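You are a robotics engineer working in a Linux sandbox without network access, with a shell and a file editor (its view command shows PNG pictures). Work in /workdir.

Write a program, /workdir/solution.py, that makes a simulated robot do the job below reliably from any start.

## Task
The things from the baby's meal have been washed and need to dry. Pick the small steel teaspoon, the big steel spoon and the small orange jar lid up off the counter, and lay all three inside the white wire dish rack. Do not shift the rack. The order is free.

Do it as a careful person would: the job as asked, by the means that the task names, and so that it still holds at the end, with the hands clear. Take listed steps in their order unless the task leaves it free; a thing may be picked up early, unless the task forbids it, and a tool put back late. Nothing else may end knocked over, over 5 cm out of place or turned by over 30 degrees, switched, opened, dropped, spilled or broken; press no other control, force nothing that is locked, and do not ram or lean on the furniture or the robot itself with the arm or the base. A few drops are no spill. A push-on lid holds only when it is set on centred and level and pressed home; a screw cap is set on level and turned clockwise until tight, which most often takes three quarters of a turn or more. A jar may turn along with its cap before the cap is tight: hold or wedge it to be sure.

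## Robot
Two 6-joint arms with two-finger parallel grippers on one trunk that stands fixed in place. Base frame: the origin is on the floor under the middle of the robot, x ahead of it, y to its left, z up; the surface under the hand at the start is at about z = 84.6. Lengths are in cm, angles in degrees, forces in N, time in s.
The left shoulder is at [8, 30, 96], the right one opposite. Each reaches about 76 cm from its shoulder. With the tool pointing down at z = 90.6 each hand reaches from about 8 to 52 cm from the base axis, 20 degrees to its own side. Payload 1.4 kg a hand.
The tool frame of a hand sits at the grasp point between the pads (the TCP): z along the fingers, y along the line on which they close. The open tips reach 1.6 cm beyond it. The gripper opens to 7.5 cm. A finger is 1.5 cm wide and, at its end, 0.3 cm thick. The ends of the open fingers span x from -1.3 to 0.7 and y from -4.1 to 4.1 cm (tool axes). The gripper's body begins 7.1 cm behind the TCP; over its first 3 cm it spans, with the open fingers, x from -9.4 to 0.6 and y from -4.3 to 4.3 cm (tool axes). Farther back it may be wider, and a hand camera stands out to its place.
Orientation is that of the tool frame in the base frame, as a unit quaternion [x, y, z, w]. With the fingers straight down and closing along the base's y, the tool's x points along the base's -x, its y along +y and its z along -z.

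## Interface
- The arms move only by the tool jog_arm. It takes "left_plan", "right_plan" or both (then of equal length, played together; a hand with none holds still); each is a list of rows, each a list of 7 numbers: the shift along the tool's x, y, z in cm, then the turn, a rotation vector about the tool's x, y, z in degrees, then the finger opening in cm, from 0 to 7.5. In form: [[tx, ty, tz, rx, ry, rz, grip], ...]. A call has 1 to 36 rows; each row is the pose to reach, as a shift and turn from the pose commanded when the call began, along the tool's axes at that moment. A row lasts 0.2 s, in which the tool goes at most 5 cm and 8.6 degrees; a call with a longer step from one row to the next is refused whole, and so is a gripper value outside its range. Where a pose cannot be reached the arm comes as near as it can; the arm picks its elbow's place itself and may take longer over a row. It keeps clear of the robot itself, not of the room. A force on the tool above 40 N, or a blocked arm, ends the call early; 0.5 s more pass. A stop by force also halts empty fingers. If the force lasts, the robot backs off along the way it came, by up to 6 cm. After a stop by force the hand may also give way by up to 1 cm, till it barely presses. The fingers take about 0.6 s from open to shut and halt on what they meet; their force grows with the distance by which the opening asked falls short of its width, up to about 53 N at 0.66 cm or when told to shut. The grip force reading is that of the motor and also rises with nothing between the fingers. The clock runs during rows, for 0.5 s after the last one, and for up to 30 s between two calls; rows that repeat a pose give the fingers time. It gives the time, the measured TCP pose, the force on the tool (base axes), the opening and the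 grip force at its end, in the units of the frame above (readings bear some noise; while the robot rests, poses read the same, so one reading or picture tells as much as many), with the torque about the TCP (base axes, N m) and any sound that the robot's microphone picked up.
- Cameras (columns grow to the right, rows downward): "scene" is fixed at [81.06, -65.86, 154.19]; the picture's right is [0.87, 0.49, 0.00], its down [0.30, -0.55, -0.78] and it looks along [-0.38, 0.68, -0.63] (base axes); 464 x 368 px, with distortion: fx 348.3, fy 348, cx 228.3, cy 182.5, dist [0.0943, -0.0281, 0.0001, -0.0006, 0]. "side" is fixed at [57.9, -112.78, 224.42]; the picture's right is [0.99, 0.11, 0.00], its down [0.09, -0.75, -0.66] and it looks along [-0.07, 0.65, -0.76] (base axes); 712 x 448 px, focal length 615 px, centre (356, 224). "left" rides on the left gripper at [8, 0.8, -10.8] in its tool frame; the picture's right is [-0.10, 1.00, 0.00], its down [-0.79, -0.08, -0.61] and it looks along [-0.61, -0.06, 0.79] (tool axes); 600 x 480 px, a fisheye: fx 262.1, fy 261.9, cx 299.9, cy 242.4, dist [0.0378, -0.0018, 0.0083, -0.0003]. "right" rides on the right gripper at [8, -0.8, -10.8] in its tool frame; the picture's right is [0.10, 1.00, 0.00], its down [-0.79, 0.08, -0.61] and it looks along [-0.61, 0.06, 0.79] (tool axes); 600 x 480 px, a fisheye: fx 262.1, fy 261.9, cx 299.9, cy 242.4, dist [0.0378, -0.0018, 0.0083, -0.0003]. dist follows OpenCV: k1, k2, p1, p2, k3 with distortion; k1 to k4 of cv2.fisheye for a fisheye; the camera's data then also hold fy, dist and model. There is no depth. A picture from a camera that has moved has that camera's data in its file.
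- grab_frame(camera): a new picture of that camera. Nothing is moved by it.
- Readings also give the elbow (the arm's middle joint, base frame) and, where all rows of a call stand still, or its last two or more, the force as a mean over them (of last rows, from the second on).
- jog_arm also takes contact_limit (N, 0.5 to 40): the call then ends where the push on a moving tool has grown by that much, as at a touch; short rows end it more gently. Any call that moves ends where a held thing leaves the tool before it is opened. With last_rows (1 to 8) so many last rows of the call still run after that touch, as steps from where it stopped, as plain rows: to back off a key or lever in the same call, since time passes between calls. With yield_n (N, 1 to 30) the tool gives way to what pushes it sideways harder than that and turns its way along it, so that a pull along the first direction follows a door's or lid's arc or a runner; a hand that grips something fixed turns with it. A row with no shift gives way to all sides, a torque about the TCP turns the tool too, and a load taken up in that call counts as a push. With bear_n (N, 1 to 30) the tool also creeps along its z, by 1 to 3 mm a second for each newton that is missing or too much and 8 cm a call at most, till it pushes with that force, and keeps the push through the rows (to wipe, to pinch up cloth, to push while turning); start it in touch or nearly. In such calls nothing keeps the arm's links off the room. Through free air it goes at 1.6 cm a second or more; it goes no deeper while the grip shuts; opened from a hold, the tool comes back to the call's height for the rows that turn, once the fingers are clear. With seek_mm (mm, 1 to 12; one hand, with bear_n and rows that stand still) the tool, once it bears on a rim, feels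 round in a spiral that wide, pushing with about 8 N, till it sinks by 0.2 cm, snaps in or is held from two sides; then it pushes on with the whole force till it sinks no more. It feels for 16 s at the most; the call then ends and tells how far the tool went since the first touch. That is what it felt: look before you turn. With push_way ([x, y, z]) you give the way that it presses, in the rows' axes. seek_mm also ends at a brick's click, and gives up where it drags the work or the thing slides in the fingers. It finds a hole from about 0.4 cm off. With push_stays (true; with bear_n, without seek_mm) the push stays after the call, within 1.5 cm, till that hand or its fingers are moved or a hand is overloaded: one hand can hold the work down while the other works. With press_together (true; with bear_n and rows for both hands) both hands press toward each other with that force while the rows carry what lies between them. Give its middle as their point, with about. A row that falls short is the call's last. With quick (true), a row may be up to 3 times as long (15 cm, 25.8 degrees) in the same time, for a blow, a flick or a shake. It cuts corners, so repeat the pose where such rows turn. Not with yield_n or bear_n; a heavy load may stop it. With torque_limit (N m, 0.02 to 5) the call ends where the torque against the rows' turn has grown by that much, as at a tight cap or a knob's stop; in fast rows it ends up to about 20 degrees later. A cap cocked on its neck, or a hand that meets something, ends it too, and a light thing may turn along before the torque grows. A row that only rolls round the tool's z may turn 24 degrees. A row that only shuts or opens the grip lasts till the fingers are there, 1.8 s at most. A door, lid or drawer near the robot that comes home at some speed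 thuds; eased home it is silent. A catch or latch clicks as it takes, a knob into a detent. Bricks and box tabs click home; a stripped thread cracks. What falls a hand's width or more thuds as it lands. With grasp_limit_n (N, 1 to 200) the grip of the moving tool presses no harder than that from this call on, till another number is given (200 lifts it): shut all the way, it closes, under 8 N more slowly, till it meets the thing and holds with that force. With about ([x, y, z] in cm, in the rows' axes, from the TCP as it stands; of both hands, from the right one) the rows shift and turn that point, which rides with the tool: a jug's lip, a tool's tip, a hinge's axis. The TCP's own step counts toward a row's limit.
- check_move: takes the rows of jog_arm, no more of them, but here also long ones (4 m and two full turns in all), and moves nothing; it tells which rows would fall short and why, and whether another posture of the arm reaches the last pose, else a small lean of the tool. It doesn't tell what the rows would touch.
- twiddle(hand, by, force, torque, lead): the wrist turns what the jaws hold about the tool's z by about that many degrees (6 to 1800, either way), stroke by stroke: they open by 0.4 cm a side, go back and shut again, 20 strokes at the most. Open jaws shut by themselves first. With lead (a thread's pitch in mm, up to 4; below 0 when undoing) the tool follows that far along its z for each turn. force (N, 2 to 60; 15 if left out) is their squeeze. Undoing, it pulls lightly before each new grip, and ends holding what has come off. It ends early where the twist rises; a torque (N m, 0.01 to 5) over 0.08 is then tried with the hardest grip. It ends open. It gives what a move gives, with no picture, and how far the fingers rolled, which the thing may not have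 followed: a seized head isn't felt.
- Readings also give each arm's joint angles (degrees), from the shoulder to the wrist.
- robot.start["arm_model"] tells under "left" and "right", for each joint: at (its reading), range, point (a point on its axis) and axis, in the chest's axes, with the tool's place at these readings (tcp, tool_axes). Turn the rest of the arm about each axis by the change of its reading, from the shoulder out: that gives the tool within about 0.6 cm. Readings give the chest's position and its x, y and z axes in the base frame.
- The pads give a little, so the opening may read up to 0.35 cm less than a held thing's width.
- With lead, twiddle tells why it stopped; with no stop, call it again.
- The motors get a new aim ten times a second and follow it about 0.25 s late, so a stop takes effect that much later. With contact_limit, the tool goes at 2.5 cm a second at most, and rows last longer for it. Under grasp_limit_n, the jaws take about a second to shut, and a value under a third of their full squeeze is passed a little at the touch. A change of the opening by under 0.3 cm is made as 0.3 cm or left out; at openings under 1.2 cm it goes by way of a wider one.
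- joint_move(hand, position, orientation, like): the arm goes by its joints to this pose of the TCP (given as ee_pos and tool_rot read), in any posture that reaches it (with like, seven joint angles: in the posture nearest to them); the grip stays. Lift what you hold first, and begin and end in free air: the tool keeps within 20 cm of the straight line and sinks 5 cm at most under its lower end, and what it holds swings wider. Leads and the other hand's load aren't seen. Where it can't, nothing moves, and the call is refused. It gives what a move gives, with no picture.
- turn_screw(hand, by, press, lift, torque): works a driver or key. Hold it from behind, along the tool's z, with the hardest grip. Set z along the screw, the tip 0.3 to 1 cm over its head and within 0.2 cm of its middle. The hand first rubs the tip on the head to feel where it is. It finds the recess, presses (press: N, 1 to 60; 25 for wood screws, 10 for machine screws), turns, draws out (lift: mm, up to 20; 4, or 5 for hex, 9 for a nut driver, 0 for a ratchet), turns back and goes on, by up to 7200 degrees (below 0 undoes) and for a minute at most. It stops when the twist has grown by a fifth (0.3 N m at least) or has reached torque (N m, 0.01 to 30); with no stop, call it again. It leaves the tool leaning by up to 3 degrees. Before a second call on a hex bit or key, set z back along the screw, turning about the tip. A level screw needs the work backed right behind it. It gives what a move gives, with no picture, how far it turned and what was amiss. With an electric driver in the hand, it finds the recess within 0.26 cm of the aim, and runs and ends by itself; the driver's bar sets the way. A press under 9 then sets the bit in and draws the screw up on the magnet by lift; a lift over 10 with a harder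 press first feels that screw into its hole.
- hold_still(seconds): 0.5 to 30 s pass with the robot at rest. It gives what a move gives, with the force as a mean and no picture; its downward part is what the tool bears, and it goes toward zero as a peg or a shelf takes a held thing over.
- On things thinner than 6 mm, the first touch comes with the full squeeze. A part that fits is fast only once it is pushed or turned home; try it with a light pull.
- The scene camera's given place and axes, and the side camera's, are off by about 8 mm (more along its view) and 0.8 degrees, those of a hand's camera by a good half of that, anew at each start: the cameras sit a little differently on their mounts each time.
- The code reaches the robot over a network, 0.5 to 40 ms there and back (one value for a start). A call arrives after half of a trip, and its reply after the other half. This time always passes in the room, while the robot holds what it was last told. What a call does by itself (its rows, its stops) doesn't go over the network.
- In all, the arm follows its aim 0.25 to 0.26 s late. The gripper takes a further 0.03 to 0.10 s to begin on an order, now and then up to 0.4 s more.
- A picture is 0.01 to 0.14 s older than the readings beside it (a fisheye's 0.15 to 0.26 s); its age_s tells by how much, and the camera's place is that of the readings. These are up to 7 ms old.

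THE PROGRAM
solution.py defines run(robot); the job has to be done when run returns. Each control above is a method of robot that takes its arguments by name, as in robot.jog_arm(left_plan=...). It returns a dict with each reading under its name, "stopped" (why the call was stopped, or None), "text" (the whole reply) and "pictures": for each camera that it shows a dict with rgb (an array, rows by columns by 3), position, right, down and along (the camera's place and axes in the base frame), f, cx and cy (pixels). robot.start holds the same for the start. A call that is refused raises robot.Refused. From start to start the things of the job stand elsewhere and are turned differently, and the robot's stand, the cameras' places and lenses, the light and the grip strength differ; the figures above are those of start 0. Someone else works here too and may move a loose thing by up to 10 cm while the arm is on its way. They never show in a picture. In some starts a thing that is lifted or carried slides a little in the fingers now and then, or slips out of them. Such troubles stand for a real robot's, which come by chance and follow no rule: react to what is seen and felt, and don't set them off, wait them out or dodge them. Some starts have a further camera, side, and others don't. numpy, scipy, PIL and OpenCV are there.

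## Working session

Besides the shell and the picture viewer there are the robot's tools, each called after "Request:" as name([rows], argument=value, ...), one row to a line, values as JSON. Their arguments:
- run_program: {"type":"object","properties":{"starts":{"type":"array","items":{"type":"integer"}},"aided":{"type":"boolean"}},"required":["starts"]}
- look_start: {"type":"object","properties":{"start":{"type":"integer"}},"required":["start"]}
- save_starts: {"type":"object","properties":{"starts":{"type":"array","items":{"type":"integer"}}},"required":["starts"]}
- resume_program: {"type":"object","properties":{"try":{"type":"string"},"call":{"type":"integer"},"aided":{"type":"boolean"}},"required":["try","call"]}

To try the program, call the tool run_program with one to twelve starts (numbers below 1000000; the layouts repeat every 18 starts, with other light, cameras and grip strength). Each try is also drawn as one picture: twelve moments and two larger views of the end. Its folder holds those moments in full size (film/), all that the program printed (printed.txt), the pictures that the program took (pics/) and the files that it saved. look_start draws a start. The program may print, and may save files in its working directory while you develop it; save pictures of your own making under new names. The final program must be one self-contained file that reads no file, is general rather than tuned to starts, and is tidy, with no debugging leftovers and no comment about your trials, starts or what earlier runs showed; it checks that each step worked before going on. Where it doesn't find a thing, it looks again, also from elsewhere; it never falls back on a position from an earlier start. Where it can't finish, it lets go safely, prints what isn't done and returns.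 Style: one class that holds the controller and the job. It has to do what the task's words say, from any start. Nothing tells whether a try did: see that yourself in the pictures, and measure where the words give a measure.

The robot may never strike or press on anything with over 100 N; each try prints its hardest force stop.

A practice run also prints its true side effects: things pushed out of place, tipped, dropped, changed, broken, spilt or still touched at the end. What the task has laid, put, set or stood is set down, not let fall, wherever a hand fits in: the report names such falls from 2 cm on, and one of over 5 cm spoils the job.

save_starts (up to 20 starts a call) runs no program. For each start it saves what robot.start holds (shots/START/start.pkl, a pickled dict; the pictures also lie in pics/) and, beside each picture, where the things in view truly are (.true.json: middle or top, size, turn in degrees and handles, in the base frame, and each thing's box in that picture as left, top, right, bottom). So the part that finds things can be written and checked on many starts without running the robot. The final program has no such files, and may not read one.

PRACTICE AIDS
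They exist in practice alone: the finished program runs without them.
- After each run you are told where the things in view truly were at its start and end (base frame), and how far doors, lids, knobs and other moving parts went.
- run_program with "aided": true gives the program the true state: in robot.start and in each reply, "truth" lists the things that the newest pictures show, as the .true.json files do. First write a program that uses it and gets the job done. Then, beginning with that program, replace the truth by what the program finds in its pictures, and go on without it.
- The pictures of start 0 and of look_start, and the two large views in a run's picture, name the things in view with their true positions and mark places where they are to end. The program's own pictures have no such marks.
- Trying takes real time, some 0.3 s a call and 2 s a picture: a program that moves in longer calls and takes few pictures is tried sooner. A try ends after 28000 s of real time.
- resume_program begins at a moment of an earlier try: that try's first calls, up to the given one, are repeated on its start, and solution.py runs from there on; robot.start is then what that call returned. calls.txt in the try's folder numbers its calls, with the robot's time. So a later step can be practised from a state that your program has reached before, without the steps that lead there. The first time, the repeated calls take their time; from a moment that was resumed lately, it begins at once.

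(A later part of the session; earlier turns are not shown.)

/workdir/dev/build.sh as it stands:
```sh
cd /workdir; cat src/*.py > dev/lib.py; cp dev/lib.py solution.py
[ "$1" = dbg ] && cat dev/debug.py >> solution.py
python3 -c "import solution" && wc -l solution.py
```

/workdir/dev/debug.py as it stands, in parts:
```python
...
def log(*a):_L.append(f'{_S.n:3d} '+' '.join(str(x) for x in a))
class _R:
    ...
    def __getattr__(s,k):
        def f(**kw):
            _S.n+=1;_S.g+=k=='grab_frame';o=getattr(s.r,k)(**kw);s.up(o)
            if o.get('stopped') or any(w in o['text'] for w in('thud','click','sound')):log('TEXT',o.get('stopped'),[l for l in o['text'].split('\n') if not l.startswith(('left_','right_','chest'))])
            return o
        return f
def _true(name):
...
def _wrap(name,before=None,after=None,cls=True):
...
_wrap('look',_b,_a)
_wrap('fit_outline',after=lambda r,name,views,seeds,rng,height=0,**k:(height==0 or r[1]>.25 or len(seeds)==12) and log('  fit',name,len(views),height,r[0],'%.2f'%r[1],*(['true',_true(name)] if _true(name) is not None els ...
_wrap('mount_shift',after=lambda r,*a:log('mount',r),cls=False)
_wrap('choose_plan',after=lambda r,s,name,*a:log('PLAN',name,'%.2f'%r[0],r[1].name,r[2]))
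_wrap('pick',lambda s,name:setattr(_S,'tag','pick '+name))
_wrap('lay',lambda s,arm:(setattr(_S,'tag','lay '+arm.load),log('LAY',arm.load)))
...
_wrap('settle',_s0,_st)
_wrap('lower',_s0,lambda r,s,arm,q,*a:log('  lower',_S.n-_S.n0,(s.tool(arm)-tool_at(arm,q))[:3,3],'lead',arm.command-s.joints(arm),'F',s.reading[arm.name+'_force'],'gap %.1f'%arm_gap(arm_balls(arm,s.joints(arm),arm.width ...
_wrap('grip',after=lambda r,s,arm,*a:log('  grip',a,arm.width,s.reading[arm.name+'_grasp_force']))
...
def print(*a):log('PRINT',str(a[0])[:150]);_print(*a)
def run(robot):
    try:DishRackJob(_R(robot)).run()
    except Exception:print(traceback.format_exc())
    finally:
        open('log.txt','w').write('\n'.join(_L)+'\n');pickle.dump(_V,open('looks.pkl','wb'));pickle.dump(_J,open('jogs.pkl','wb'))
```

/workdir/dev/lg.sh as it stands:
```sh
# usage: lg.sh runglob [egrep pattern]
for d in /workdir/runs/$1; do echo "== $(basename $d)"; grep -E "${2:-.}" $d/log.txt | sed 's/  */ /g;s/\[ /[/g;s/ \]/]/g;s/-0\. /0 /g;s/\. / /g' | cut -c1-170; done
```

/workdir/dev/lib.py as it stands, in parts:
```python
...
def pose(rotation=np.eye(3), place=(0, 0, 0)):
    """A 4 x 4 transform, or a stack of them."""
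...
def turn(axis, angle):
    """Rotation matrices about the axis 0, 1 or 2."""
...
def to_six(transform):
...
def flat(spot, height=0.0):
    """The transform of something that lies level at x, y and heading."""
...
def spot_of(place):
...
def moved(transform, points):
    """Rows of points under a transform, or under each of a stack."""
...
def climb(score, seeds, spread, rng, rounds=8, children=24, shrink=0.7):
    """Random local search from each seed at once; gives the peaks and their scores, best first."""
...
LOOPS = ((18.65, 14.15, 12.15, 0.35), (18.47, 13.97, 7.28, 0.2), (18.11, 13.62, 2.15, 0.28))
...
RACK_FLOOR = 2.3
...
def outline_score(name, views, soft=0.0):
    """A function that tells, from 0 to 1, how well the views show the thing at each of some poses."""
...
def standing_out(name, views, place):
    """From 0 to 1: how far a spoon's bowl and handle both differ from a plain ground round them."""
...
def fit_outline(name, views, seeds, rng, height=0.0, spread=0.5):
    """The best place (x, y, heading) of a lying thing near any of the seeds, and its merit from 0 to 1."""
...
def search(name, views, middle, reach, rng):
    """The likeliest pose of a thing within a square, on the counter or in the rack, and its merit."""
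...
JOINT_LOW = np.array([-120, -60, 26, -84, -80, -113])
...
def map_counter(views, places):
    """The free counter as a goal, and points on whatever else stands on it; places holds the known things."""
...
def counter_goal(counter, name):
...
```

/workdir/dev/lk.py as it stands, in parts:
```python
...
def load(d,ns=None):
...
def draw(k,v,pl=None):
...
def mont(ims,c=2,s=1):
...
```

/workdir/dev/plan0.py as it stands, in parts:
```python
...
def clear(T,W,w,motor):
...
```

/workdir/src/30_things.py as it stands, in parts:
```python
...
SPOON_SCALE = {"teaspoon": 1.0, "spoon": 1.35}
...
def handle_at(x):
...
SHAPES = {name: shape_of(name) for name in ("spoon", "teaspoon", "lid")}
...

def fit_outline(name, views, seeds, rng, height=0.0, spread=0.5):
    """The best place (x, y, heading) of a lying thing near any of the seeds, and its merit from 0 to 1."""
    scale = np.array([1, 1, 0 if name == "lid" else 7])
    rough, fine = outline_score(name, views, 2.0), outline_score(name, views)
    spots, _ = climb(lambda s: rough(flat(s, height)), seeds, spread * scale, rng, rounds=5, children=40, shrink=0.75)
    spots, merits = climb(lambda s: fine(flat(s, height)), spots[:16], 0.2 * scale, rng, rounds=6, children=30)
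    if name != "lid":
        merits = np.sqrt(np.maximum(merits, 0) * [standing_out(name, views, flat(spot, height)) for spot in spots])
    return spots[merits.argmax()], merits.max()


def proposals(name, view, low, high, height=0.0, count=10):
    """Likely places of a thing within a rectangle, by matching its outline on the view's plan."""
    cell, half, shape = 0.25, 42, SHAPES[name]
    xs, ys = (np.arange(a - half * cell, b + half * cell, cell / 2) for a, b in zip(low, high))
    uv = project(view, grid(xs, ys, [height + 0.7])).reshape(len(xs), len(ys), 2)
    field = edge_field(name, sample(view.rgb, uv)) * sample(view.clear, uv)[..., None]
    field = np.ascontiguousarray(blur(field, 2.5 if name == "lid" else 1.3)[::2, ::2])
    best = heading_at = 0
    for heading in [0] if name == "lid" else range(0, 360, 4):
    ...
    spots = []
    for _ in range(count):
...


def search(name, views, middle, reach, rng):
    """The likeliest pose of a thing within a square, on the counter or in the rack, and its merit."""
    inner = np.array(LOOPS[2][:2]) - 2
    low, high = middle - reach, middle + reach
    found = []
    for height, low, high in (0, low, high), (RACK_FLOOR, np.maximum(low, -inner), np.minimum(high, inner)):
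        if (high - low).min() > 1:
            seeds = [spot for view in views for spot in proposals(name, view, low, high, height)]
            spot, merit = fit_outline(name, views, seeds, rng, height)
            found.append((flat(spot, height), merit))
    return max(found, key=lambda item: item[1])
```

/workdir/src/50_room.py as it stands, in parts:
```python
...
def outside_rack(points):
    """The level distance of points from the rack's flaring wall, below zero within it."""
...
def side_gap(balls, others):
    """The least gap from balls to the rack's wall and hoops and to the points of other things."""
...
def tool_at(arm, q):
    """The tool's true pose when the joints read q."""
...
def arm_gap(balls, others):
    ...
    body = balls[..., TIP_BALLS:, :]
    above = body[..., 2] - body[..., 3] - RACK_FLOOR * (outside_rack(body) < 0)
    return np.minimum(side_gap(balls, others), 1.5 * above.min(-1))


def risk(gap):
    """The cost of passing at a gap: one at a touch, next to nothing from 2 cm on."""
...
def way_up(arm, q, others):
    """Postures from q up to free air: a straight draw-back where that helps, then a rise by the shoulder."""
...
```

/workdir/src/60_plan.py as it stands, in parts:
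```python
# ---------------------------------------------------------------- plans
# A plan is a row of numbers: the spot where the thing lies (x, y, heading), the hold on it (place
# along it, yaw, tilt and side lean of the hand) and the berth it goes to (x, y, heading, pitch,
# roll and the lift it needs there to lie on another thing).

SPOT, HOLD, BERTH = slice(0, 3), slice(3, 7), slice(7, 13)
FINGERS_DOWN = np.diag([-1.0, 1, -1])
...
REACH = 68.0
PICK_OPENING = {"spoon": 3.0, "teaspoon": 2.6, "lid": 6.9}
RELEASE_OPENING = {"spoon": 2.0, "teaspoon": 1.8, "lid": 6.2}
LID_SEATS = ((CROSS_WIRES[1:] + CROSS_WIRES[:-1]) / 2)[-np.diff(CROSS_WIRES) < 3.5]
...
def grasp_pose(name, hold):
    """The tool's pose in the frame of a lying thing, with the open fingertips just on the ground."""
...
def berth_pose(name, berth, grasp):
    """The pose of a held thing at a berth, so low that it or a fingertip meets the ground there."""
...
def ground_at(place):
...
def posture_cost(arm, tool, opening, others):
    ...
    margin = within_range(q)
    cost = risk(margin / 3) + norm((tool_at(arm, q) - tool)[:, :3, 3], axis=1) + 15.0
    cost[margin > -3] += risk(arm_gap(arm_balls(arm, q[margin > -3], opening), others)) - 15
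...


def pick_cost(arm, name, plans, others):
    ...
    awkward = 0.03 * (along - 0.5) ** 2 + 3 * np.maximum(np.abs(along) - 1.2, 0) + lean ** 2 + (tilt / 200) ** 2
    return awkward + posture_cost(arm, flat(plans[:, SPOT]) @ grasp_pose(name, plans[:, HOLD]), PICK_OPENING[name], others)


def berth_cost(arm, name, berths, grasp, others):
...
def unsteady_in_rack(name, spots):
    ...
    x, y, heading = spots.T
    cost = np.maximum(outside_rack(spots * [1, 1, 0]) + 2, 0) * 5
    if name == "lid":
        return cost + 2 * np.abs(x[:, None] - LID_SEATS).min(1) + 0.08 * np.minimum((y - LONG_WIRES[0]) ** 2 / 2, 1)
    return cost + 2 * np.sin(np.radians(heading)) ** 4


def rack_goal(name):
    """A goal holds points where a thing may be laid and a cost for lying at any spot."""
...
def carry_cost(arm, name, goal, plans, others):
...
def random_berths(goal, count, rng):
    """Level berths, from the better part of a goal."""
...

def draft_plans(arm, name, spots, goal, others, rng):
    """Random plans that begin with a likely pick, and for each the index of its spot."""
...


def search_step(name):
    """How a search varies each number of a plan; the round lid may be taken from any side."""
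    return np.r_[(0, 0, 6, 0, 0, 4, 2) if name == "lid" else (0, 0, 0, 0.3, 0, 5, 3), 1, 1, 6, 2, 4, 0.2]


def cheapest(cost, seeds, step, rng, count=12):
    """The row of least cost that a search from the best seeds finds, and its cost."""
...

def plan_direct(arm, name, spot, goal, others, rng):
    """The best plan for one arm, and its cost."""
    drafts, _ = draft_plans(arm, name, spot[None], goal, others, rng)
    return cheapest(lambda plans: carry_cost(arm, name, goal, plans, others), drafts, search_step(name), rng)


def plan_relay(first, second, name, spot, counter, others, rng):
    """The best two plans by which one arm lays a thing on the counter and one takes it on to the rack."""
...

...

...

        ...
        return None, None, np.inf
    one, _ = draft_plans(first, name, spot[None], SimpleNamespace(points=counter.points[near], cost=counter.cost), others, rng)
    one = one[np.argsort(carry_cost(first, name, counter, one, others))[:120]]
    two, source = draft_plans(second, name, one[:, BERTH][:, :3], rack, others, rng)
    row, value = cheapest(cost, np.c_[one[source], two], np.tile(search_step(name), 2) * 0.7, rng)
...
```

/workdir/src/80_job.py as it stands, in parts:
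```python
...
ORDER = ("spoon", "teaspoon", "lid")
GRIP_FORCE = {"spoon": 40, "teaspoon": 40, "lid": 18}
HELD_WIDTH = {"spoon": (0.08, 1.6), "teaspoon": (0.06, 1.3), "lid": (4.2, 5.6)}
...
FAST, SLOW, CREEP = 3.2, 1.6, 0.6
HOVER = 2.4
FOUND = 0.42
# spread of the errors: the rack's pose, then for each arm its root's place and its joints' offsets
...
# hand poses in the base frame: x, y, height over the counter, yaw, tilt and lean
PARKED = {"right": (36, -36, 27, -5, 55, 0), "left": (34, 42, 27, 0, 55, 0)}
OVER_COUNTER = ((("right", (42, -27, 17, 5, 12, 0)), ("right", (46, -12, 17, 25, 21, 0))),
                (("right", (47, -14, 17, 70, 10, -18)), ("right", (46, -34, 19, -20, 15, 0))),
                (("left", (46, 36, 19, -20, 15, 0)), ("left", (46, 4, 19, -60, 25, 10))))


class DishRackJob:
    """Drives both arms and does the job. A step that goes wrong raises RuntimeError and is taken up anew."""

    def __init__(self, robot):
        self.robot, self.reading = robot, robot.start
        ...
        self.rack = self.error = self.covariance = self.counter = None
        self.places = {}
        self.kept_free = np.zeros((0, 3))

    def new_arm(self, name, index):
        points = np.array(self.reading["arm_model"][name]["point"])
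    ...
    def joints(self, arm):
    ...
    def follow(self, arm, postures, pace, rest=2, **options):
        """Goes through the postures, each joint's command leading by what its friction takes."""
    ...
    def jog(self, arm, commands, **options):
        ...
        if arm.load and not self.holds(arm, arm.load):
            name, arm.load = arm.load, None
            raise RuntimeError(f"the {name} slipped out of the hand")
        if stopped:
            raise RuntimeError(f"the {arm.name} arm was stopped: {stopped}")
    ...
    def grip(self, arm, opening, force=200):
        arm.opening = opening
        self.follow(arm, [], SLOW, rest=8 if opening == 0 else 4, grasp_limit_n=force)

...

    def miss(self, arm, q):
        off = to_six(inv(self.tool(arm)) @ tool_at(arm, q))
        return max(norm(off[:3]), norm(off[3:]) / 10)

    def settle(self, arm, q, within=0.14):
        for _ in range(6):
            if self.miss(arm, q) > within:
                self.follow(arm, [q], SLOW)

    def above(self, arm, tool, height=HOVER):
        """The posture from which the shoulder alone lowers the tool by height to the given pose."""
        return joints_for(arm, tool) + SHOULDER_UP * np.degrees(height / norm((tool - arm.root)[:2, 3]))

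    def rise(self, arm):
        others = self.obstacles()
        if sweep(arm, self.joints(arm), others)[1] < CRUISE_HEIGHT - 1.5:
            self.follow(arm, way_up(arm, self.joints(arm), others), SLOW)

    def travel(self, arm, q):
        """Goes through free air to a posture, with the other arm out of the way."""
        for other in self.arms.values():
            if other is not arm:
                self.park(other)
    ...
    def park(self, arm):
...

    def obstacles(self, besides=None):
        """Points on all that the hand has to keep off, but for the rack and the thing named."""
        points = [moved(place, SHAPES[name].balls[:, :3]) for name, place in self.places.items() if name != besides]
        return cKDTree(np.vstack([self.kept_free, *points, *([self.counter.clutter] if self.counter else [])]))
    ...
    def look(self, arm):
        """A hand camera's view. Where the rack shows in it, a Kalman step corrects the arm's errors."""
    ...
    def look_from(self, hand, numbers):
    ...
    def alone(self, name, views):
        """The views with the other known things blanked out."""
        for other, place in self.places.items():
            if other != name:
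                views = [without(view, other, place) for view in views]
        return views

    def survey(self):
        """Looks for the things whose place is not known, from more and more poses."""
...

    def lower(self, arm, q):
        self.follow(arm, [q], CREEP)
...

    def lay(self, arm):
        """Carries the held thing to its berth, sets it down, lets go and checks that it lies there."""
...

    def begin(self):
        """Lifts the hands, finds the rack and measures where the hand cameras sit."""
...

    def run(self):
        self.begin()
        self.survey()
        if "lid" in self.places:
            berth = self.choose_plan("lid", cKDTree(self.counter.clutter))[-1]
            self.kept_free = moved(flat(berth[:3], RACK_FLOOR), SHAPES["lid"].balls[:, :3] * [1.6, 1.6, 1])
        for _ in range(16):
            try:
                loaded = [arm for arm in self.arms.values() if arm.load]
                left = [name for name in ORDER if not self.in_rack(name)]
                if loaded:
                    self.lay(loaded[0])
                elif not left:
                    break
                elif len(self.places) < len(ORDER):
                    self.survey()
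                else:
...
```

View /workdir/dev/a.png

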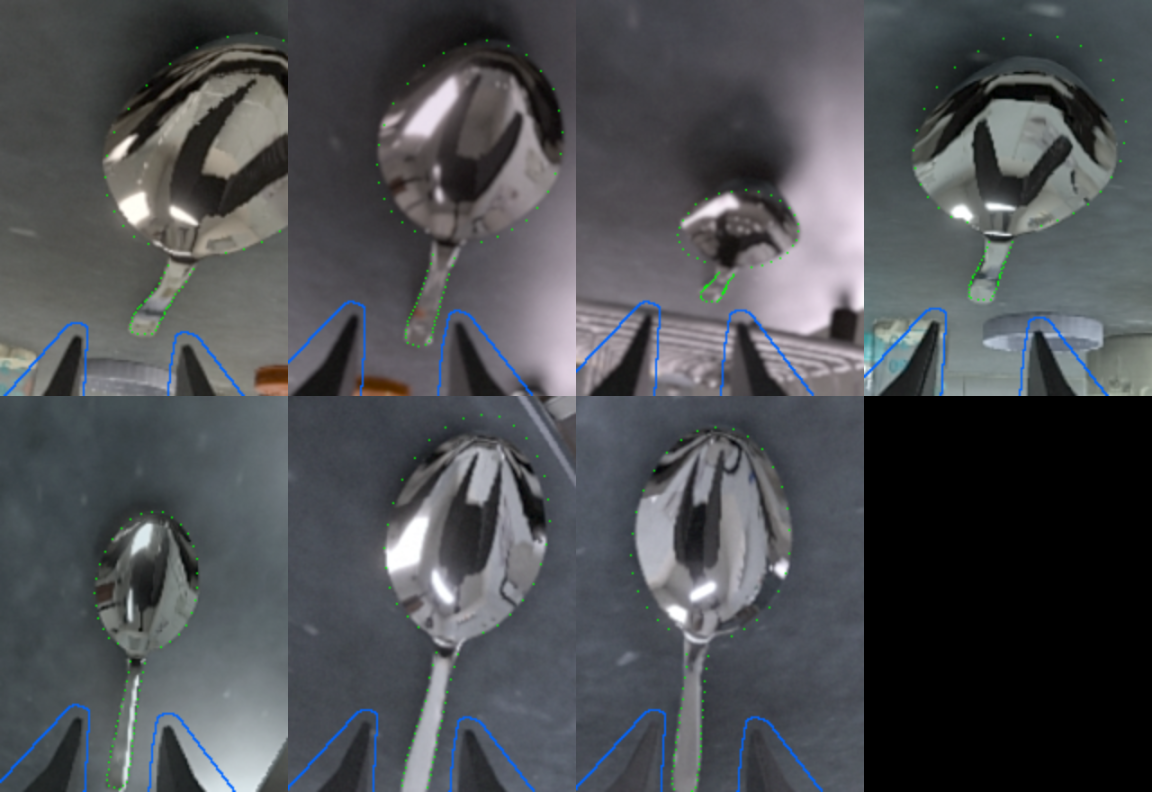

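```bash
cd /workdir && cat > dev/t15.py <<'E'
import sys;sys.path.insert(0,'dev')
from lk import *
rng=np.random.default_rng(0);ims=[]
for d in('007_start0','007_start17'):
    K=list(load('runs/'+d,lambda k:k['tag']=='inspect'));t=K[0][0]['true']['spoon']
    ims+=[draw(k,v)[:360] for k,v in K]
    for idx in([0],[1],[2],[3],[0,1],[0,2]):
        vs=[K[i][1] for i in idx];s,m=fit_outline('spoon',vs,[t[[0,1,3]]]*12,rng,2.3);p,m2=search('spoon',vs,np.zeros(2),20,rng)
        print(d,idx,K[idx[0]][0]['reg'],s-t[[0,1,3]],'%.2f edge %.2f out %.2f'%(m,outline_score('spoon',vs)(flat(s,2.3)[None])[0],standing_out('spoon',vs,flat(s,2.3))),p[:3,3],round(m2,2))
mont(ims,4,.6)
E
python3 dev/t15.py
```

```text
007_start0 [0] True [0.32 0.05 0.23] 0.46 edge 0.46 out 0.46 [-1.32 -7.42  2.3 ] 0.45
007_start0 [1] True [-0.04  0.09 -0.37] 0.54 edge 0.48 out 0.61 [-1.66 -7.39  2.3 ] 0.52
007_start0 [2] True [0.32 0.01 0.5 ] 0.42 edge 0.35 out 0.50 [-1.8  -6.62  0.  ] 0.45
007_start0 [3] True [-0.02  0.16  2.22] 0.46 edge 0.35 out 0.60 [-1.68 -7.33  2.3 ] 0.46
007_start0 [0, 1] True [0.24 0.   0.59] 0.45 edge 0.44 out 0.46 [-1.38 -7.45  2.3 ] 0.44
007_start0 [0, 2] True [0.31 0.04 0.11] 0.44 edge 0.40 out 0.48 [-1.32 -7.43  2.3 ] 0.43
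007_start17 [0] True [-0.18 -0.19  1.03] 0.58 edge 0.44 out 0.77 [-7.66 -5.31  2.3 ] 0.58
007_start17 [1] True [-0.05 -0.06  0.54] 0.65 edge 0.49 out 0.84 [-7.53 -5.22  2.3 ] 0.62
007_start17 [2] True [1.09 0.12 1.67] 0.62 edge 0.45 out 0.84 [-5.83 -5.14  0.  ] 0.64
007_start17 [3] True [ 0.15 -0.01  0.89] 0.57 edge 0.42 out 0.76 [-7.33 -5.16  2.3 ] 0.57
007_start17 [0, 1] True [ 0.21 -0.06  1.09] 0.67 edge 0.52 out 0.87 [-7.29 -5.2   2.3 ] 0.67
007_start17 [0, 2] True [ 0.19 -0.08  1.05] 0.64 edge 0.48 out 0.84 [-7.28 -5.22  2.3 ] 0.64
```

View /workdir/dev/a.png

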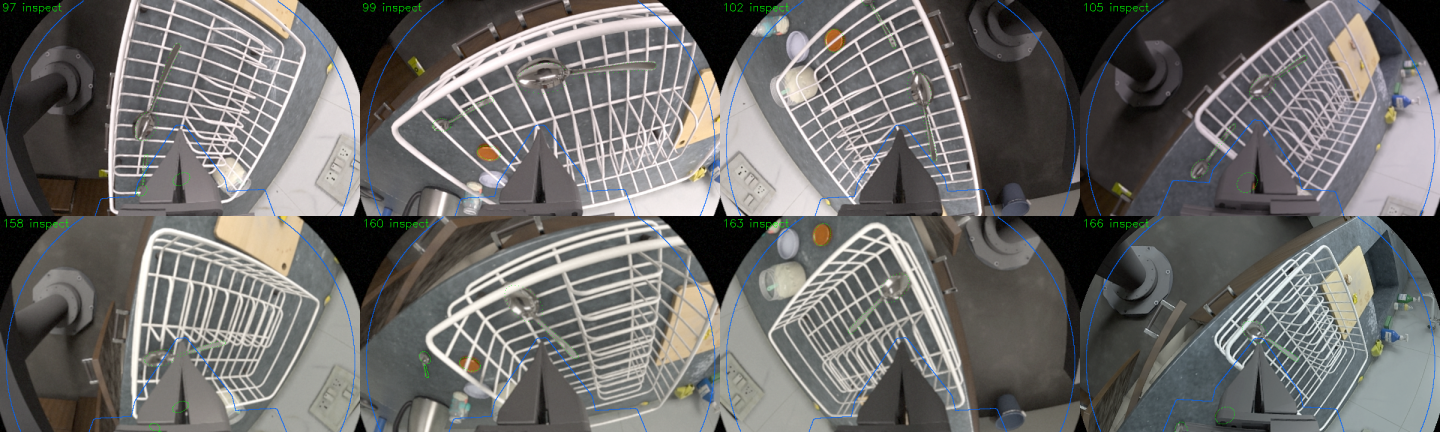

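```bash
cd /workdir && python3 - <<'E'
def sub(f,*pairs):
    s=open(f).read()
    for a,b in zip(pairs[::2],pairs[1::2]):
        assert a in s,(f,a)
        s=s.replace(a,b)
    open(f,'w').write(s)
def between(f,a,b,new):
    s=open(f).read();i=s.index(a);j=s.index(b,i) if b else len(s);open(f,'w').write(s[:i]+new+s[j:])
import inspect
open('dev/ed.py','w').write('''def sub(f,*pairs):
    s=open(f).read()
    for a,b in zip(pairs[::2],pairs[1::2]):
        assert a in s,(f,a)
        s=s.replace(a,b)
    open(f,'w').write(s)
def between(f,a,b,new):
    s=open(f).read();i=s.index(a);j=s.index(b,i) if b else len(s);open(f,'w').write(s[:i]+new+s[j:])
''')
sub('src/50_room.py','''    above = body[..., 2] - body[..., 3] - RACK_FLOOR * (outside_rack(body) < 0)
    return np.minimum(side_gap(balls, others), 1.5 * above.min(-1))''','''    within, bottom = outside_rack(body) < 0, body[..., 2] - body[..., 3]
    over_rim = np.where(within == within[..., :1], np.inf, body[..., 2] - LOOPS[0][2]).min(-1)
    return np.minimum(side_gap(balls, others) + np.minimum(over_rim, 0), 1.5 * (bottom - RACK_FLOOR * within).min(-1))''')
sub('src/60_plan.py','SPOT, HOLD, BERTH = slice(0, 3), slice(3, 7), slice(7, 13)','SPOT, HEIGHT, HOLD, BERTH = slice(0, 3), 3, slice(4, 8), slice(8, 14)',
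'''lies (x, y, heading), the hold on it (place
# along it, yaw, tilt and side lean of the hand) and the berth it goes to (x, y, heading, pitch,
# roll and the lift it needs there to lie on another thing).''','''lies (x, y, heading) and its height, the hold
# on it (place along it, yaw, tilt and side lean of the hand) and the berth it goes to (x, y, heading,
# pitch, roll and the lift it needs there to lie on another thing).''',
'{"spoon": 2.0, "teaspoon": 1.8, "lid": 6.2}','{"spoon": 1.5, "teaspoon": 1.3, "lid": 6.2}',
'flat(plans[:, SPOT]) @ grasp_pose(name, plans[:, HOLD]), PICK_OPENING[name], others)','tool, PICK_OPENING[name], others)',
'    return awkward +','    tool = flat(plans[:, SPOT], plans[:, HEIGHT]) @ grasp_pose(name, plans[:, HOLD])\n    return awkward +',
'''    cost = risk(margin / 3) + norm((tool_at(arm, q) - tool)[:, :3, 3], axis=1) + 15.0''','''    stretched = 0.15 * np.exp((JOINT_LOW[2] - q[:, 2]) / 12)
    cost = risk(margin / 3) + stretched + norm((tool_at(arm, q) - tool)[:, :3, 3], axis=1) + 15''',
'np.maximum(outside_rack(spots * [1, 1, 0]) + 2, 0) * 5','3 * np.maximum(outside_rack(moved(flat(spots), SHAPES[name].balls[:, :3])).max(1) + 1.2, 0)',
'    return cost + 2 * np.sin(np.radians(heading)) ** 4','    return cost + 3 * np.sin(np.radians(heading)) ** 4',
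'(0, 0, 6, 0, 0, 4, 2) if name == "lid" else (0, 0, 0, 0.3, 0, 5, 3)','(0, 0, 6, 0, 0, 0, 4, 2) if name == "lid" else (0, 0, 0, 0, 0.3, 0, 5, 3)')
between('src/60_plan.py','def draft_plans','def search_step','''def draft_plans(arm, name, spots, height, goal, others, rng):
    """Random plans that begin with a likely pick, and for each the index of its spot."""
    source = rng.integers(len(spots), size=4000)
    spots, holds = spots[source], rng.uniform([-0.5, 0, -40, -10], [1.2, 0, 53, 10], (len(source), 4))
    if name == "lid":
        spots[:, 2], holds[:, 0] = rng.uniform(0, 360, len(source)), 0
    else:
        holds[:, 1] = rng.choice([0, 180], len(source))
    picks = np.c_[spots, np.full(len(spots), height), holds]
    costs = pick_cost(arm, name, picks, others)
    kinds = holds[:, 1] + holds[:, 2] // 10
    kept = np.concatenate([np.argsort(costs + 999 * (kinds != kind))[:8] for kind in np.unique(kinds)])
    kept = rng.choice(kept[costs[kept] < costs.min() + 2], 7000)
    return np.c_[picks[kept], random_berths(goal, len(kept), rng)], source[kept]


''')
sub('src/60_plan.py','def plan_direct(arm, name, spot, goal','''def adjusted(cost, row, step, rng):
    """A row changed a little where that lowers its cost by much."""
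    def total(rows):
        return cost(rows) + 0.04 * (((rows - row) / (step + 1e-9)) ** 2).sum(1)

    return cheapest(total, np.tile(row, (3, 1)), step / 2, rng)[0]


def plan_direct(arm, name, place, goal''','draft_plans(arm, name, spot[None], goal,','draft_plans(arm, name, spot_of(place)[None], place[2, 3], goal,',
'def plan_relay(first, second, name, spot,','def plan_relay(first, second, name, place,',
'''    one, _ = draft_plans(first, name, spot[None], SimpleNamespace(points=counter.points[near], cost=counter.cost), others, rng)''',
'''    in_reach = SimpleNamespace(points=counter.points[near], cost=counter.cost)
    one, _ = draft_plans(first, name, spot_of(place)[None], place[2, 3], in_reach, others, rng)''',
'one[:, BERTH][:, :3], rack','one[:, BERTH][:, :3], 0, rack','[:120]]','[:400]]')
between('src/30_things.py','def fit_outline','def proposals','''def lying(name, rows, height):
    """The poses of a thing from rows of x, y, heading and the roll of a spoon about its neck."""
    neck = pose(place=(0, 0, handle_at(0)[1] * SPOON_SCALE.get(name, 0)))
    return flat(rows, height) @ neck @ pose(turn(0, np.clip(rows[..., 3], -22, 22))) @ inv(neck)


def fit_outline(name, views, seeds, height, rng, doubt=lambda spots: 0):
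    """The best spot of a lying thing near any of the seeds, and its merit from 0 to 1."""
    scale = np.array([1, 1, 0, 0] if name == "lid" else [1, 1, 7, 40])
    rough, fine = outline_score(name, views, 2.0), outline_score(name, views)
    spots, _ = climb(lambda s: rough(flat(s, height)) - doubt(s), seeds, 0.5 * scale[:3], rng, rounds=5, children=40, shrink=0.75)
    rows, merits = climb(lambda r: fine(lying(name, r, height)) - doubt(r[:, :3]), np.c_[spots, 0 * spots[:, 0]][:12],
                         0.2 * scale, rng, rounds=9, children=30, shrink=0.8)
    if name != "lid":
        merits = np.sqrt(np.maximum(merits, 0) * [standing_out(name, views, place) for place in lying(name, rows, height)])
    return rows[merits.argmax(), :3], merits.max()


''')
between('src/30_things.py','def search(',None,'''def search(name, views, middle, reach, rng):
    """The likeliest pose of a thing within a square, on the counter or in the rack, and its merit."""
    inner = np.array(LOOPS[2][:2]) - 2
    low, high = middle - reach, middle + reach
    found = []
    for height, low, high in (0, low, high), (RACK_FLOOR, np.maximum(low, -inner), np.minimum(high, inner)):
        if (high - low).min() > 1:
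            seeds = [spot for view in views for spot in proposals(name, view, low, high, height)]
            spot, merit = fit_outline(name, views, seeds, height, rng)
            misplaced = (outside_rack(spot * [1, 1, 0]) < -1) != (height > 0)
            found.append((flat(spot, height), merit - 0.08 * misplaced))
    return max(found, key=lambda item: item[1])


def track(name, views, place, spread, rng):
    """The pose of a thing near where it is thought to be, and its merit."""
    before = spot_of(place)
    seeds = before + rng.normal(size=(16, 3)) * spread * np.linspace(0, 1, 16)[:, None]
    spot, merit = fit_outline(name, views, seeds, place[2, 3], rng, lambda spots: 0.015 * (((spots - before) / spread) ** 2).sum(1))
    return flat(spot, place[2, 3]), merit


def apart(name, one, other):
    """How far any part of a thing lies from where it would at another pose."""
    return norm(moved(one - other, SHAPES[name].balls[:, :3] * (name != "lid")), axis=1).max()


''')
f='src/80_job.py'
between(f,'PARKED =','class DishRackJob','''PARKED = {"right": (36, -36, 27, -5, 55, 0), "left": (34, 42, 27, 0, 55, 0)}
# pairs of poses to look from; over the rack, y counts from the rack's middle
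OVER_COUNTER = ((("right", (42, -27, 17, 5, 12, 0)), ("right", (46, -12, 17, 25, 21, 0))),
                (("right", (47, -14, 17, 70, 10, -18)), ("right", (46, -30, 19, -20, 15, 0))),
                (("left", (46, 36, 19, -20, 15, 0)), ("left", (46, 4, 19, -60, 25, 10))))
OVER_RACK = ((("left", (47, 2, 18, -70, 0, 20)), ("left", (47, -4, 18, -15, 15, 0))),
             (("left", (46, -2, 18, 70, -5, -18)), ("right", (45, -14, 18, -50, -25, 25))))


''')
sub(f,'FOUND = 0.42','FOUND, TRACKED = 0.42, 0.3\nMOST_STEPS, MOST_PICKS, MOST_SEARCHES = 60, 12, 3','"spoon": 40, "teaspoon": 40','"spoon": 28, "teaspoon": 28',
'''        self.places = {}
''','''        self.places = {}
        self.doubted, self.set_down, self.hard_to_see = set(), set(), set()
        self.picks, self.refusals, self.vain_searches = (dict.fromkeys(ORDER, 0) for _ in range(3))
''')
between(f,'    def miss(','    def above(','''    def miss(self, arm, q):
        """How far the tool is from a posture's pose; its height counts for less."""
        tool, wanted = self.tool(arm), tool_at(arm, q)
        return max(norm((tool - wanted)[:3, 3] * [1, 1, 0.25]), norm(to_six(inv(tool) @ wanted)[3:]) / 12)

    def settle(self, arm, q, within):
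        for _ in range(4):
            if self.miss(arm, q) > within:
                self.follow(arm, [q], SLOW)
        if self.miss(arm, q) > 1:
            raise RuntimeError(f"the {arm.name} hand does not get to its place")

    def lower(self, arm, tool, press):
        """Creeps down to a pose and by press beyond it; gives how far above the pose the tool stays."""
        for _ in range(2):
            self.follow(arm, [self.above(arm, tool, -press)], CREEP)
            left = (self.tool(arm) - tool)[2, 3]
            if not 0.3 - press / 2 < left < 1.2:
                break
        return left

''')
between(f,'    def lower(self, arm, q):','    def lay(','')
between(f,'    def survey(self)','    def begin(','''    def find(self, name, views, middle):
        """Looks for a thing in some views, where it is thought to be and elsewhere."""
        views, before = self.alone(name, views), self.places.get(name)
        place, merit = search(name, views, middle, 32, self.rng)
        if before is not None:
            near, near_merit = track(name, views, before, np.array([1, 1, 14]), self.rng)
            if near_merit + FOUND - TRACKED > merit:
                place, merit = near, near_merit + FOUND - TRACKED
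        if merit > FOUND:
            if before is None or apart(name, place, before) > 1:
                self.hard_to_see.discard(name)
            self.places[name] = place
            self.doubted.discard(name)

    def survey(self):
        """Looks for the things whose place is in doubt, from one pair of poses after another."""
        over_rack = [[(hand, np.add(numbers, (0, self.rack[1, 3], 0, 0, 0, 0))) for hand, numbers in pair] for pair in OVER_RACK]
        pairs = [OVER_COUNTER[0], over_rack[0], OVER_COUNTER[1], over_rack[1], OVER_COUNTER[2]]
        if any(name in self.places and ground_at(self.places[name]) for name in self.doubted):
            pairs = over_rack + list(OVER_COUNTER)
        counter_views = None
        for pair in pairs:
            if self.doubted:
                views = [self.look_from(hand, numbers) for hand, numbers in pair]
                counter_views = views if pair is OVER_COUNTER[0] else counter_views
                middle = moved(inv(self.rack), [(numbers[0] + 10, numbers[1], 0) for _, numbers in pair]).mean(0)[:2]
                for name in [name for name in ORDER if name in self.doubted]:
                    self.find(name, views, middle)
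        for name in self.doubted:
            self.places.pop(name, None)
            self.vain_searches[name] += 1
        self.doubted.clear()
        if counter_views and any(not ground_at(place) for place in self.places.values()):
            self.counter = map_counter(counter_views, self.places)

    def confirm(self, name, view):
        """Corrects a thing's place by a view from just above it; raises if it is not there any more."""
        views, before = self.alone(name, [view]), self.places[name]
        place, merit = track(name, views, before, np.array([0.6, 0.6, 3]), self.rng)
        other, other_merit = search(name, views, before[:2, 3], 12, self.rng)
        elsewhere = other_merit > max(merit + 0.12, FOUND) and apart(name, other, place) > 1.5
        if merit > TRACKED and not elsewhere:
            self.places[name] = place
        elif name not in self.hard_to_see:
            self.hard_to_see.add(name)
            raise RuntimeError(f"the {name} does not show where it was")

    # ------------------------------------------------------------ handling

    def options(self, name, others):
        """Ways to do a thing's next carry, the simpler ones first, each with the berth in the rack it leads to."""
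        place, rack = self.places[name], rack_goal(name)
        arms = sorted(self.arms.values(), key=lambda arm: norm((place - arm.root)[:2, 3]))
        able = [arm for arm in arms if arm is arms[0] or norm((place - arm.root)[:2, 3]) < REACH]
        for arm in able:
            plan, cost = plan_direct(arm, name, place, rack, others, self.rng)
            yield SimpleNamespace(cost=cost, arm=arm, plan=plan, goal=rack, berth=plan[BERTH])
        for second in arms[::-1] if self.counter else ():
            counter = counter_goal(self.counter, name)
            plan, onward, cost = plan_relay(arms[0], second, name, place, counter, others, self.rng)
            if plan is not None:
                cost += 0.25 + 0.15 * min(self.picks[name], 4) + 0.3 * (second is arms[0])
                yield SimpleNamespace(cost=cost, arm=arms[0], plan=plan, goal=counter, berth=onward[BERTH])

    def choose(self, name, others):
        """The cheapest way to carry a thing; the search goes on for as long as all are risky."""
        found = []
        for good_enough in (0.9, 1.3, 1.8, np.inf):
            for option in self.options(name, others):
                found.append(option)
                if option.cost < 0.3:
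                    break
            best = min(found, key=lambda option: option.cost)
            if best.cost < good_enough:
                return best

    def pick(self, name):
        """Goes over a thing, looks at it again from close by, grips it and lifts it."""
        if name == "lid":
            self.kept_free = np.zeros((0, 3))
        others = self.obstacles(name)
        chosen = self.choose(name, others)
        arm, plan = chosen.arm, chosen.plan
        if chosen.cost > 4:
            self.refusals[name] += 1
            raise RuntimeError(f"there is no safe way to take the {name}")
        self.picks[name] += 1

        def target():
            place = self.places[name]
            return (flat([*place[:2, 3], plan[2]], place[2, 3]) if name == "lid" else place) @ grasp_pose(name, plan[HOLD])

        self.rise(arm)
        arm.opening = arm.width = PICK_OPENING[name]
        self.travel(arm, way_up(arm, self.above(arm, target()), others)[-1])
        self.look(arm)
        plan = adjusted(lambda plans: carry_cost(arm, name, chosen.goal, plans, others), plan, search_step(name), self.rng)
        self.follow(arm, way_up(arm, self.above(arm, target()), others)[::-1], SLOW)
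        for _ in range(2):
            self.confirm(name, self.look(arm))
            off = self.miss(arm, self.above(arm, target()))
            self.settle(arm, self.above(arm, target()), 0.2)
            if off < 0.8:
                break
        landed = self.lower(arm, target(), 0.3) < 0.9
        if landed:
            self.grip(arm, 0, GRIP_FORCE[name])
        if not (landed and self.holds(arm, name)):
            self.grip(arm, PICK_OPENING[name])
            self.follow(arm, [self.above(arm, target())], SLOW)
            raise RuntimeError(f"the fingers missed the {name}")
        del self.places[name]
        self.set_down.discard(name)
        self.hard_to_see.discard(name)
        arm.load, arm.held, arm.goal, arm.berth = name, inv(grasp_pose(name, plan[HOLD])), chosen.goal, plan[BERTH]
        self.rise(arm)

    def lay(self, arm):
        """Carries the held thing to its berth, sets it down and lets go of it."""
        name, others, grasp = arm.load, self.obstacles(), inv(arm.held)
        berth, arm.berth, step = arm.berth, None, search_step(name)[BERTH]

        def cost(berths):
            return arm.goal.cost(berths[:, :3]) + berth_cost(arm, name, berths, grasp, others)

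        def target():
            return berth_pose(name, berth, grasp) @ grasp

        if berth is None:
            arm.goal = counter_goal(self.counter, name) if self.counter else arm.goal
            berth, _ = cheapest(cost, random_berths(arm.goal, 7000, self.rng), step, self.rng)
        self.travel(arm, way_up(arm, self.above(arm, target()), others)[-1])
        self.look(arm)
        berth = adjusted(cost, berth, step, self.rng)
        self.follow(arm, way_up(arm, self.above(arm, target()), others)[::-1], SLOW)
        self.look(arm)
        self.settle(arm, self.above(arm, target()), 0.25)
        if self.lower(arm, target(), 0) > 1.2:
            raise RuntimeError(f"the {name} does not get down to its place")
        arm.load = None
        self.places[name] = flat(berth[:3], ground_at(flat(berth[:3])))
        self.grip(arm, RELEASE_OPENING[name])
        self.set_down.add(name)
        self.follow(arm, [self.above(arm, target())], CREEP)
        self.rise(arm)

    def in_rack(self, name):
        return name in self.places and self.places[name][2, 3] > 1 and ground_at(self.places[name]) > 0

    def step(self):
        """Does what is due next, and tells whether there was anything."""
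        loaded = [arm for arm in self.arms.values() if arm.load]
        due = [name for name in ORDER if name in self.places and not (self.in_rack(name) and name in self.set_down)
               and self.picks[name] + 4 * self.refusals[name] < MOST_PICKS]
        if not (loaded or due):
            self.doubted.update(name for name in ORDER if name not in self.places and self.vain_searches[name] < MOST_SEARCHES)
        if loaded:
            self.lay(loaded[0])
        elif self.doubted:
            self.survey()
        elif due:
            name = min(due, key=self.refusals.get)
            if "lid" in due and name != "lid" and not len(self.kept_free):
                self.keep_seat_free()
            self.doubted.add(name)
            self.pick(name)
        else:
            return False
        return True

    def keep_seat_free(self):
        """Marks the lid's place in the rack, so that no spoon is laid there."""
        berth = self.choose("lid", self.obstacles(*ORDER)).berth
        self.kept_free = moved(flat(berth[:3], RACK_FLOOR), SHAPES["lid"].balls[:, :3] * [1.6, 1.6, 1])

''')
between(f,'    def run(self):','def run(robot)','''    def run(self):
        self.begin()
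        for _ in range(MOST_STEPS):
            try:
                if not self.step():
                    break
            except RuntimeError as trouble:
                print(trouble)
        for arm in self.arms.values():
            self.park(arm)
        for name in ORDER:
            if not self.in_rack(name):
                print(f"not done: the {name} is not in the rack")


''')
sub(f,'def obstacles(self, besides=None)','def obstacles(self, *besides)','if name != besides]','if name not in besides]','and the thing named','and the things named',
'''            name, arm.load = arm.load, None
''','''            name, arm.load = arm.load, None
            self.places[name] = flat(spot_of(self.tool(arm) @ arm.held), ground_at(self.tool(arm)))
''','''            if other != name:
''','''            if other != name and other not in self.doubted:
''','rest=8 if opening == 0 else 4','rest=8')
f='dev/debug.py'
between(f,"_wrap('fit_outline'","_wrap('mount_shift'","""def _f(lab):return lambda r,name,views,*a:log('  '+lab,name,len(views),np.r_[r[0][:3,3],spot_of(r[0])[2]],'%.2f'%r[1],*(['true',_true(name)] if _true(name) is not None else []))
_wrap('track',after=_f('track'),cls=False);_wrap('search',after=_f('search'),cls=False)
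""")
between(f,"_wrap('choose_plan'","_wrap('pick'","_wrap('choose',after=lambda r,s,name,*a:log('PLAN',name,'%.2f'%r.cost,r.arm.name,r.plan))\n")
sub(f,"_wrap('lower',_s0,lambda r,s,arm,q,*a:log('  lower',_S.n-_S.n0,(s.tool(arm)-tool_at(arm,q))[:3,3],'lead',arm.command-s.joints(arm),","_wrap('lower',lambda *a:setattr(_S,'n0',_S.n),lambda r,s,arm,q,*a:log('  lower',_S.n-_S.n0,(s.tool(arm)-q)[:3,3],'lead',(arm.command-s.joints(arm))[1].round(1),",
"log('TEXT',o.get('stopped'),[l for l in o['text'].split('\\n') if not l.startswith(('left_','right_','chest'))])","log('TEXT',[l for l in o['text'].split('\\n') if not l.startswith(('left','right','chest','time'))])")
E
sh dev/build.sh dbg
```

```text
1399 solution.py
```

Request:
run_program(starts=[0,7], aided=true)

```text
start 0: the program ran to its end; ended at 373 s after 127 calls; force stops 0; side effects: none; picture: runs/009_start0/film.png
truly, at the start (base frame, cm): teaspoon middle [48.1, -6.1, 85.3], turned -92.0 degrees; dish rack middle [55.2, 14.1, 90.9], turned -92.0 degrees; spoon middle [52.7, -27.4, 85.5], turned -103.0 degrees; lid middle [59.1, -7.6, 85.2], turned -92.0 degrees; baby bottle middle [71.5, -22.8, 89.2], turned -117.0 degrees; jar lid middle [70.0, -13.9, 85.3], turned -92.0 degrees; electric kettle middle [72.5, -46.0, 94.3], turned -133.0 degrees; onion end middle [60.7, 51.4, 86.4], turned -22.0 degrees; kettle switch middle [67.1, -51.8, 103.4], turned to 0.0 degrees (shut 0.0, open 12.0); baby bottle hood middle [78.4, -27.5, 88.0], turned -72.0 degrees; teal teat ring middle [78.4, -27.5, 87.3], turned -72.0 degrees; kettle lid middle [74.4, -44.0, 103.1], turned to -0.0 degrees (shut 0.0, open 80.0); milk powder jar middle [73.7, -4.9, 89.3], turned -92.0 degrees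; measuring scoop middle [75.8, -5.3, 88.7], turned 177.0 degrees; chopping board middle [66.4, 53.9, 85.2], turned -91.0 degrees; lemon peel middle [69.0, 51.1, 86.4], turned -67.0 degrees
truly, at the end (base frame, cm): teaspoon middle [51.9, 14.9, 87.7], turned -104.0 degrees; dish rack middle [55.2, 14.1, 90.9], turned -92.0 degrees; spoon middle [47.8, 15.8, 87.9], turned -98.0 degrees; lid middle [47.3, 1.3, 87.6], turned -167.0 degrees; kettle switch middle [67.1, -51.8, 103.4], turned to 0.0 degrees (shut 0.0, open 12.0); onion end middle [60.7, 51.4, 86.4], turned -22.0 degrees; kettle lid middle [74.4, -44.0, 103.1], turned to -0.0 degrees (shut 0.0, open 80.0); chopping board middle [66.4, 53.9, 85.2], turned -91.0 degrees; electric kettle middle [72.5, -46.0, 94.3], turned -133.0 degrees; lemon peel middle [69.0, 51.1, 86.4], turned -67.0 degrees; baby bottle middle [71.5, -22.8, 89.2], turned -117.0 degrees
truly, parts that move: kettle switch turns from 0 (shut) to 12 (open) degrees: 0 at the start, 0 to 0 on the way, 0 at the end; kettle lid turns from 0 (shut) to 80 (open) degrees: -0 at the start, -0 to -0 on the way, -0 at the end; right middle cupboard door turns from 0 (shut) to 92 (open) degrees: 0 at the start, 0 to 0 on the way, 0 at the end
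the spoon does not show where it was
the teaspoon does not show where it was

start 7: the program ran to its end; ended at 413 s after 144 calls; force stops 0; side effects: none; picture: runs/009_start7/film.png
truly, at the start (base frame, cm): teaspoon middle [56.0, -6.3, 86.3], turned 7.0 degrees; dish rack middle [54.7, 22.1, 91.8], turned -84.0 degrees; spoon middle [53.9, -20.7, 86.5], turned -128.0 degrees; lid middle [61.8, 1.2, 86.2], turned -84.0 degrees; onion end middle [54.7, 59.8, 87.4], turned -14.0 degrees; baby bottle middle [76.4, -12.0, 90.2], turned -109.0 degrees; kettle switch middle [76.2, -41.3, 104.4], turned to 0.0 degrees (shut 0.0, open 12.0); electric kettle middle [80.7, -34.7, 95.2], turned -125.0 degrees; jar lid middle [73.5, -3.4, 86.3], turned -84.0 degrees; chopping board middle [60.0, 63.1, 86.2], turned -82.0 degrees; narrow cupboard door middle [49.8, -39.8, 46.2], turned to 0.0 degrees (shut 0.0, open 92.0); lemon peel middle [62.9, 60.7, 87.4], turned -59.0 degrees
truly, at the end (base frame, cm): teaspoon middle [45.4, 30.9, 88.7], turned 81.0 degrees; dish rack middle [54.7, 22.1, 91.8], turned -84.0 degrees; spoon middle [45.7, 20.6, 88.9], turned -94.0 degrees; lid middle [51.0, 21.7, 88.6], turned -69.0 degrees; onion end middle [54.7, 59.8, 87.4], turned -14.0 degrees; kettle switch middle [76.2, -41.3, 104.4], turned to 0.0 degrees (shut 0.0, open 12.0); chopping board middle [60.0, 63.1, 86.2], turned -82.0 degrees; lemon peel middle [62.9, 60.7, 87.4], turned -59.0 degrees
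truly, parts that move: kettle switch turns from 0 (shut) to 12 (open) degrees: 0 at the start, 0 to 0 on the way, 0 at the end; narrow cupboard door turns from 0 (shut) to 92 (open) degrees: 0 at the start, 0 to 0 on the way, 0 at the end; kettle lid turns from 0 (shut) to 80 (open) degrees: -0 at the start, -0 to -0 on the way, -0 at the end; right middle cupboard door turns from 0 (shut) to 92 (open) degrees: 0 at the start, 0 to 0 on the way, 0 at the end; left middle cupboard door turns from 0 (shut) to 92 (open) degrees: 0 at the start, 0 to 0 on the way, 0 at the end
the fingers missed the lid
the fingers missed the lid
the lid does not get down to its place
```

```bash
cd /workdir && sh dev/lg.sh '009*' 'PLAN|PRINT|TEXT|track'
```

```text
== 009_start0
 11 PLAN lid 0.57 right [21.4 4.9 177.9 0 0 0 49.4 -0.1 -2 -7.4 182.1 -0.4 0.3 0.3]
 11 PLAN spoon 0.43 right [41.6 -0.8 -10 0 0.3 0 -11.2 2.6 3.3 -6.8 22 4.9 10.4 -0.]
 15 track spoon 1 [41.9 -0.6 0 -10.7] 0.07 true [47.7 7.3 0.9 -27 14.]
 15 PRINT the spoon does not show where it was
 20 track spoon 2 [41.4 -1.1 0 -6.5] 0.00 true [47.7 7.3 0.9 -27 14.]
 20 PLAN spoon 0.46 right [47.6 7.5 -24.6 0 0.7 180 43.8 -3 -1.4 -7 356.9 6.3 0.7 -0.1]
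 24 track spoon 1 [47.2 7.6 0 -26.4] 0.40 true [47.7 7.3 0.9 -27 14.]
 43 track spoon 2 [-1.1 -7.3 2.3 -5.9] 0.45 true [-1.4 -7.5 3.3 -6 0.]
 43 PLAN teaspoon 0.56 right [20.4 -6.1 -0.4 0 1.2 180 48.9 -5.5 -0.7 -3.1 352.5 -0.4 8.2 0.7]
 49 track teaspoon 1 [20 -6.4 0 0.7] 0.10 true [20.4 -6.4 0.7 0 0.]
 49 PRINT the teaspoon does not show where it was
 54 track teaspoon 2 [20.4 -6.1 0 0.3] 0.68 true [20.4 -6.4 0.7 0 0.]
 54 PLAN teaspoon 0.54 right [20.4 -6.1 0.3 0 1.2 180 48.9 -5.8 -0.4 -3.1 351.3 -3.3 7.5 -0.3]
 58 track teaspoon 1 [20.3 -6.4 0 1.1] 0.06 true [20.4 -6.4 0.7 0 0.]
 74 track teaspoon 2 [-0.7 -3.2 2.3 -11.8] 0.61 true [-0.7 -3.3 3.1 -12 3.]
 74 PLAN lid 0.99 right [21.4 4.9 359.1 0 0 0 -31.1 1.9 28.7 -3.7 -5.1 -6.5 -2.3 -0.1]
 80 track lid 1 [21.5 4.8 0 0.2] 0.71 true [21.6 4.7 0.6 0 0.]
 99 track lid 2 [28.9 -3.5 0 -5.6] 0.81 true [28.9 -3.8 0.6 -2 0.]
 99 PLAN lid 0.36 left [28.9 -3.5 62.7 0 0 0 44.5 -1.1 14 -7.6 349.9 1.2 -0.9 0.1]
104 track lid 1 [30.1 -2.3 0 -7.9] 0.43 true [28.9 -3.8 0.6 -2 0.]
106 track lid 1 [29.6 -2.6 0 -8.6] 0.52 true [28.9 -3.8 0.6 -2 0.]
125 track lid 2 [13.1 -7.4 2.3 -10.3] 0.87 true [13.1 -7.4 3 -75 0.]
== 009_start7
 11 PLAN lid 1.26 right [21.4 4.8 165.7 0 0 0 52.1 -5.4 1 -5.3 164.3 1.5 -3.6 -0.]
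 11 PLAN spoon 0.70 right [42.2 -5.4 -43.8 0 0.2 180 47.2 1.3 0.2 -7.1 351.8 6.1 2.1 -0.2]
 15 track spoon 1 [42.5 -5.7 0 -45.7] 0.32 true [42.5 -5.3 0.9 -44 0.]
 35 track spoon 2 [0.2 -7.3 2.3 -11.1] 0.72 true [0.1 -7.4 3.3 -11 14.]
 35 PLAN teaspoon 0.35 left [28.4 -1.8 90.7 0 0.8 0 44.9 -3.5 -9.1 -7.8 170.3 4.3 8.8 -0.1]
 39 track teaspoon 1 [28.2 -2.7 0 91.] 0.49 true [28.4 -1.7 0.7 91 0.]
 42 track teaspoon 1 [28.4 -2 0 91.7] 0.50 true [28.4 -1.7 0.7 91 0.]
 58 track teaspoon 2 [-9.5 -7.4 2.3 172.2] 0.64 true [-9.6 -7.4 3.1 173 5.]
 58 PLAN lid 1.61 right [21.4 4.8 166.9 0 0 0 52.1 -6.4 1 -4.9 160.1 0.9 -4.1 -0.2]
 63 track lid 1 [20.8 5 0 0.1] 0.68 true [21.5 4.9 0.6 0 0.]
 67 PRINT the fingers missed the lid
 72 track lid 2 [21.4 4.8 0 -0.1] 0.74 true [21.5 4.9 0.6 0 0.]
 72 PLAN lid 1.59 right [21.4 4.8 167.8 0 0 0 51.9 -6.4 1 -5 160.6 3 -4.1 -0.6]
 76 track lid 1 [20.8 4.8 0 -0.6] 0.59 true [21.5 4.9 0.6 0 0.]
 81 track lid 1 [20.9 4.9 0 1.2] 0.64 true [21.5 4.9 0.6 0 0.]
 84 PRINT the fingers missed the lid
 89 track lid 2 [21.5 5 0 2.4] 0.74 true [21.4 5 0.6 0 0.]
 89 PLAN lid 1.58 right [21.5 5 164.9 0 0 0 52.1 -4.8 1 -4.9 160.9 1 -5.3 -0.]
 93 track lid 1 [21.2 5 0 1.7] 0.50 true [21.4 5 0.6 0 0.]
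107 PRINT the lid does not get down to its place
121 track lid 2 [41.8 0.8 0 100.3] 0.71 true [41.9 1 0.6 -59 0.]
121 PLAN lid 1.10 right [41.8 0.8 83.4 0 0 0 44.6 -4.6 1 -4.8 160 -5.3 -4.9 -0.5]
125 track lid 1 [42 1 0 100.2] 0.45 true [41.9 1 0.6 -59 0.]
143 track lid 2 [0 -3.7 2.3 164.5] 0.84 true [0 -3.7 3 15 0.]
```

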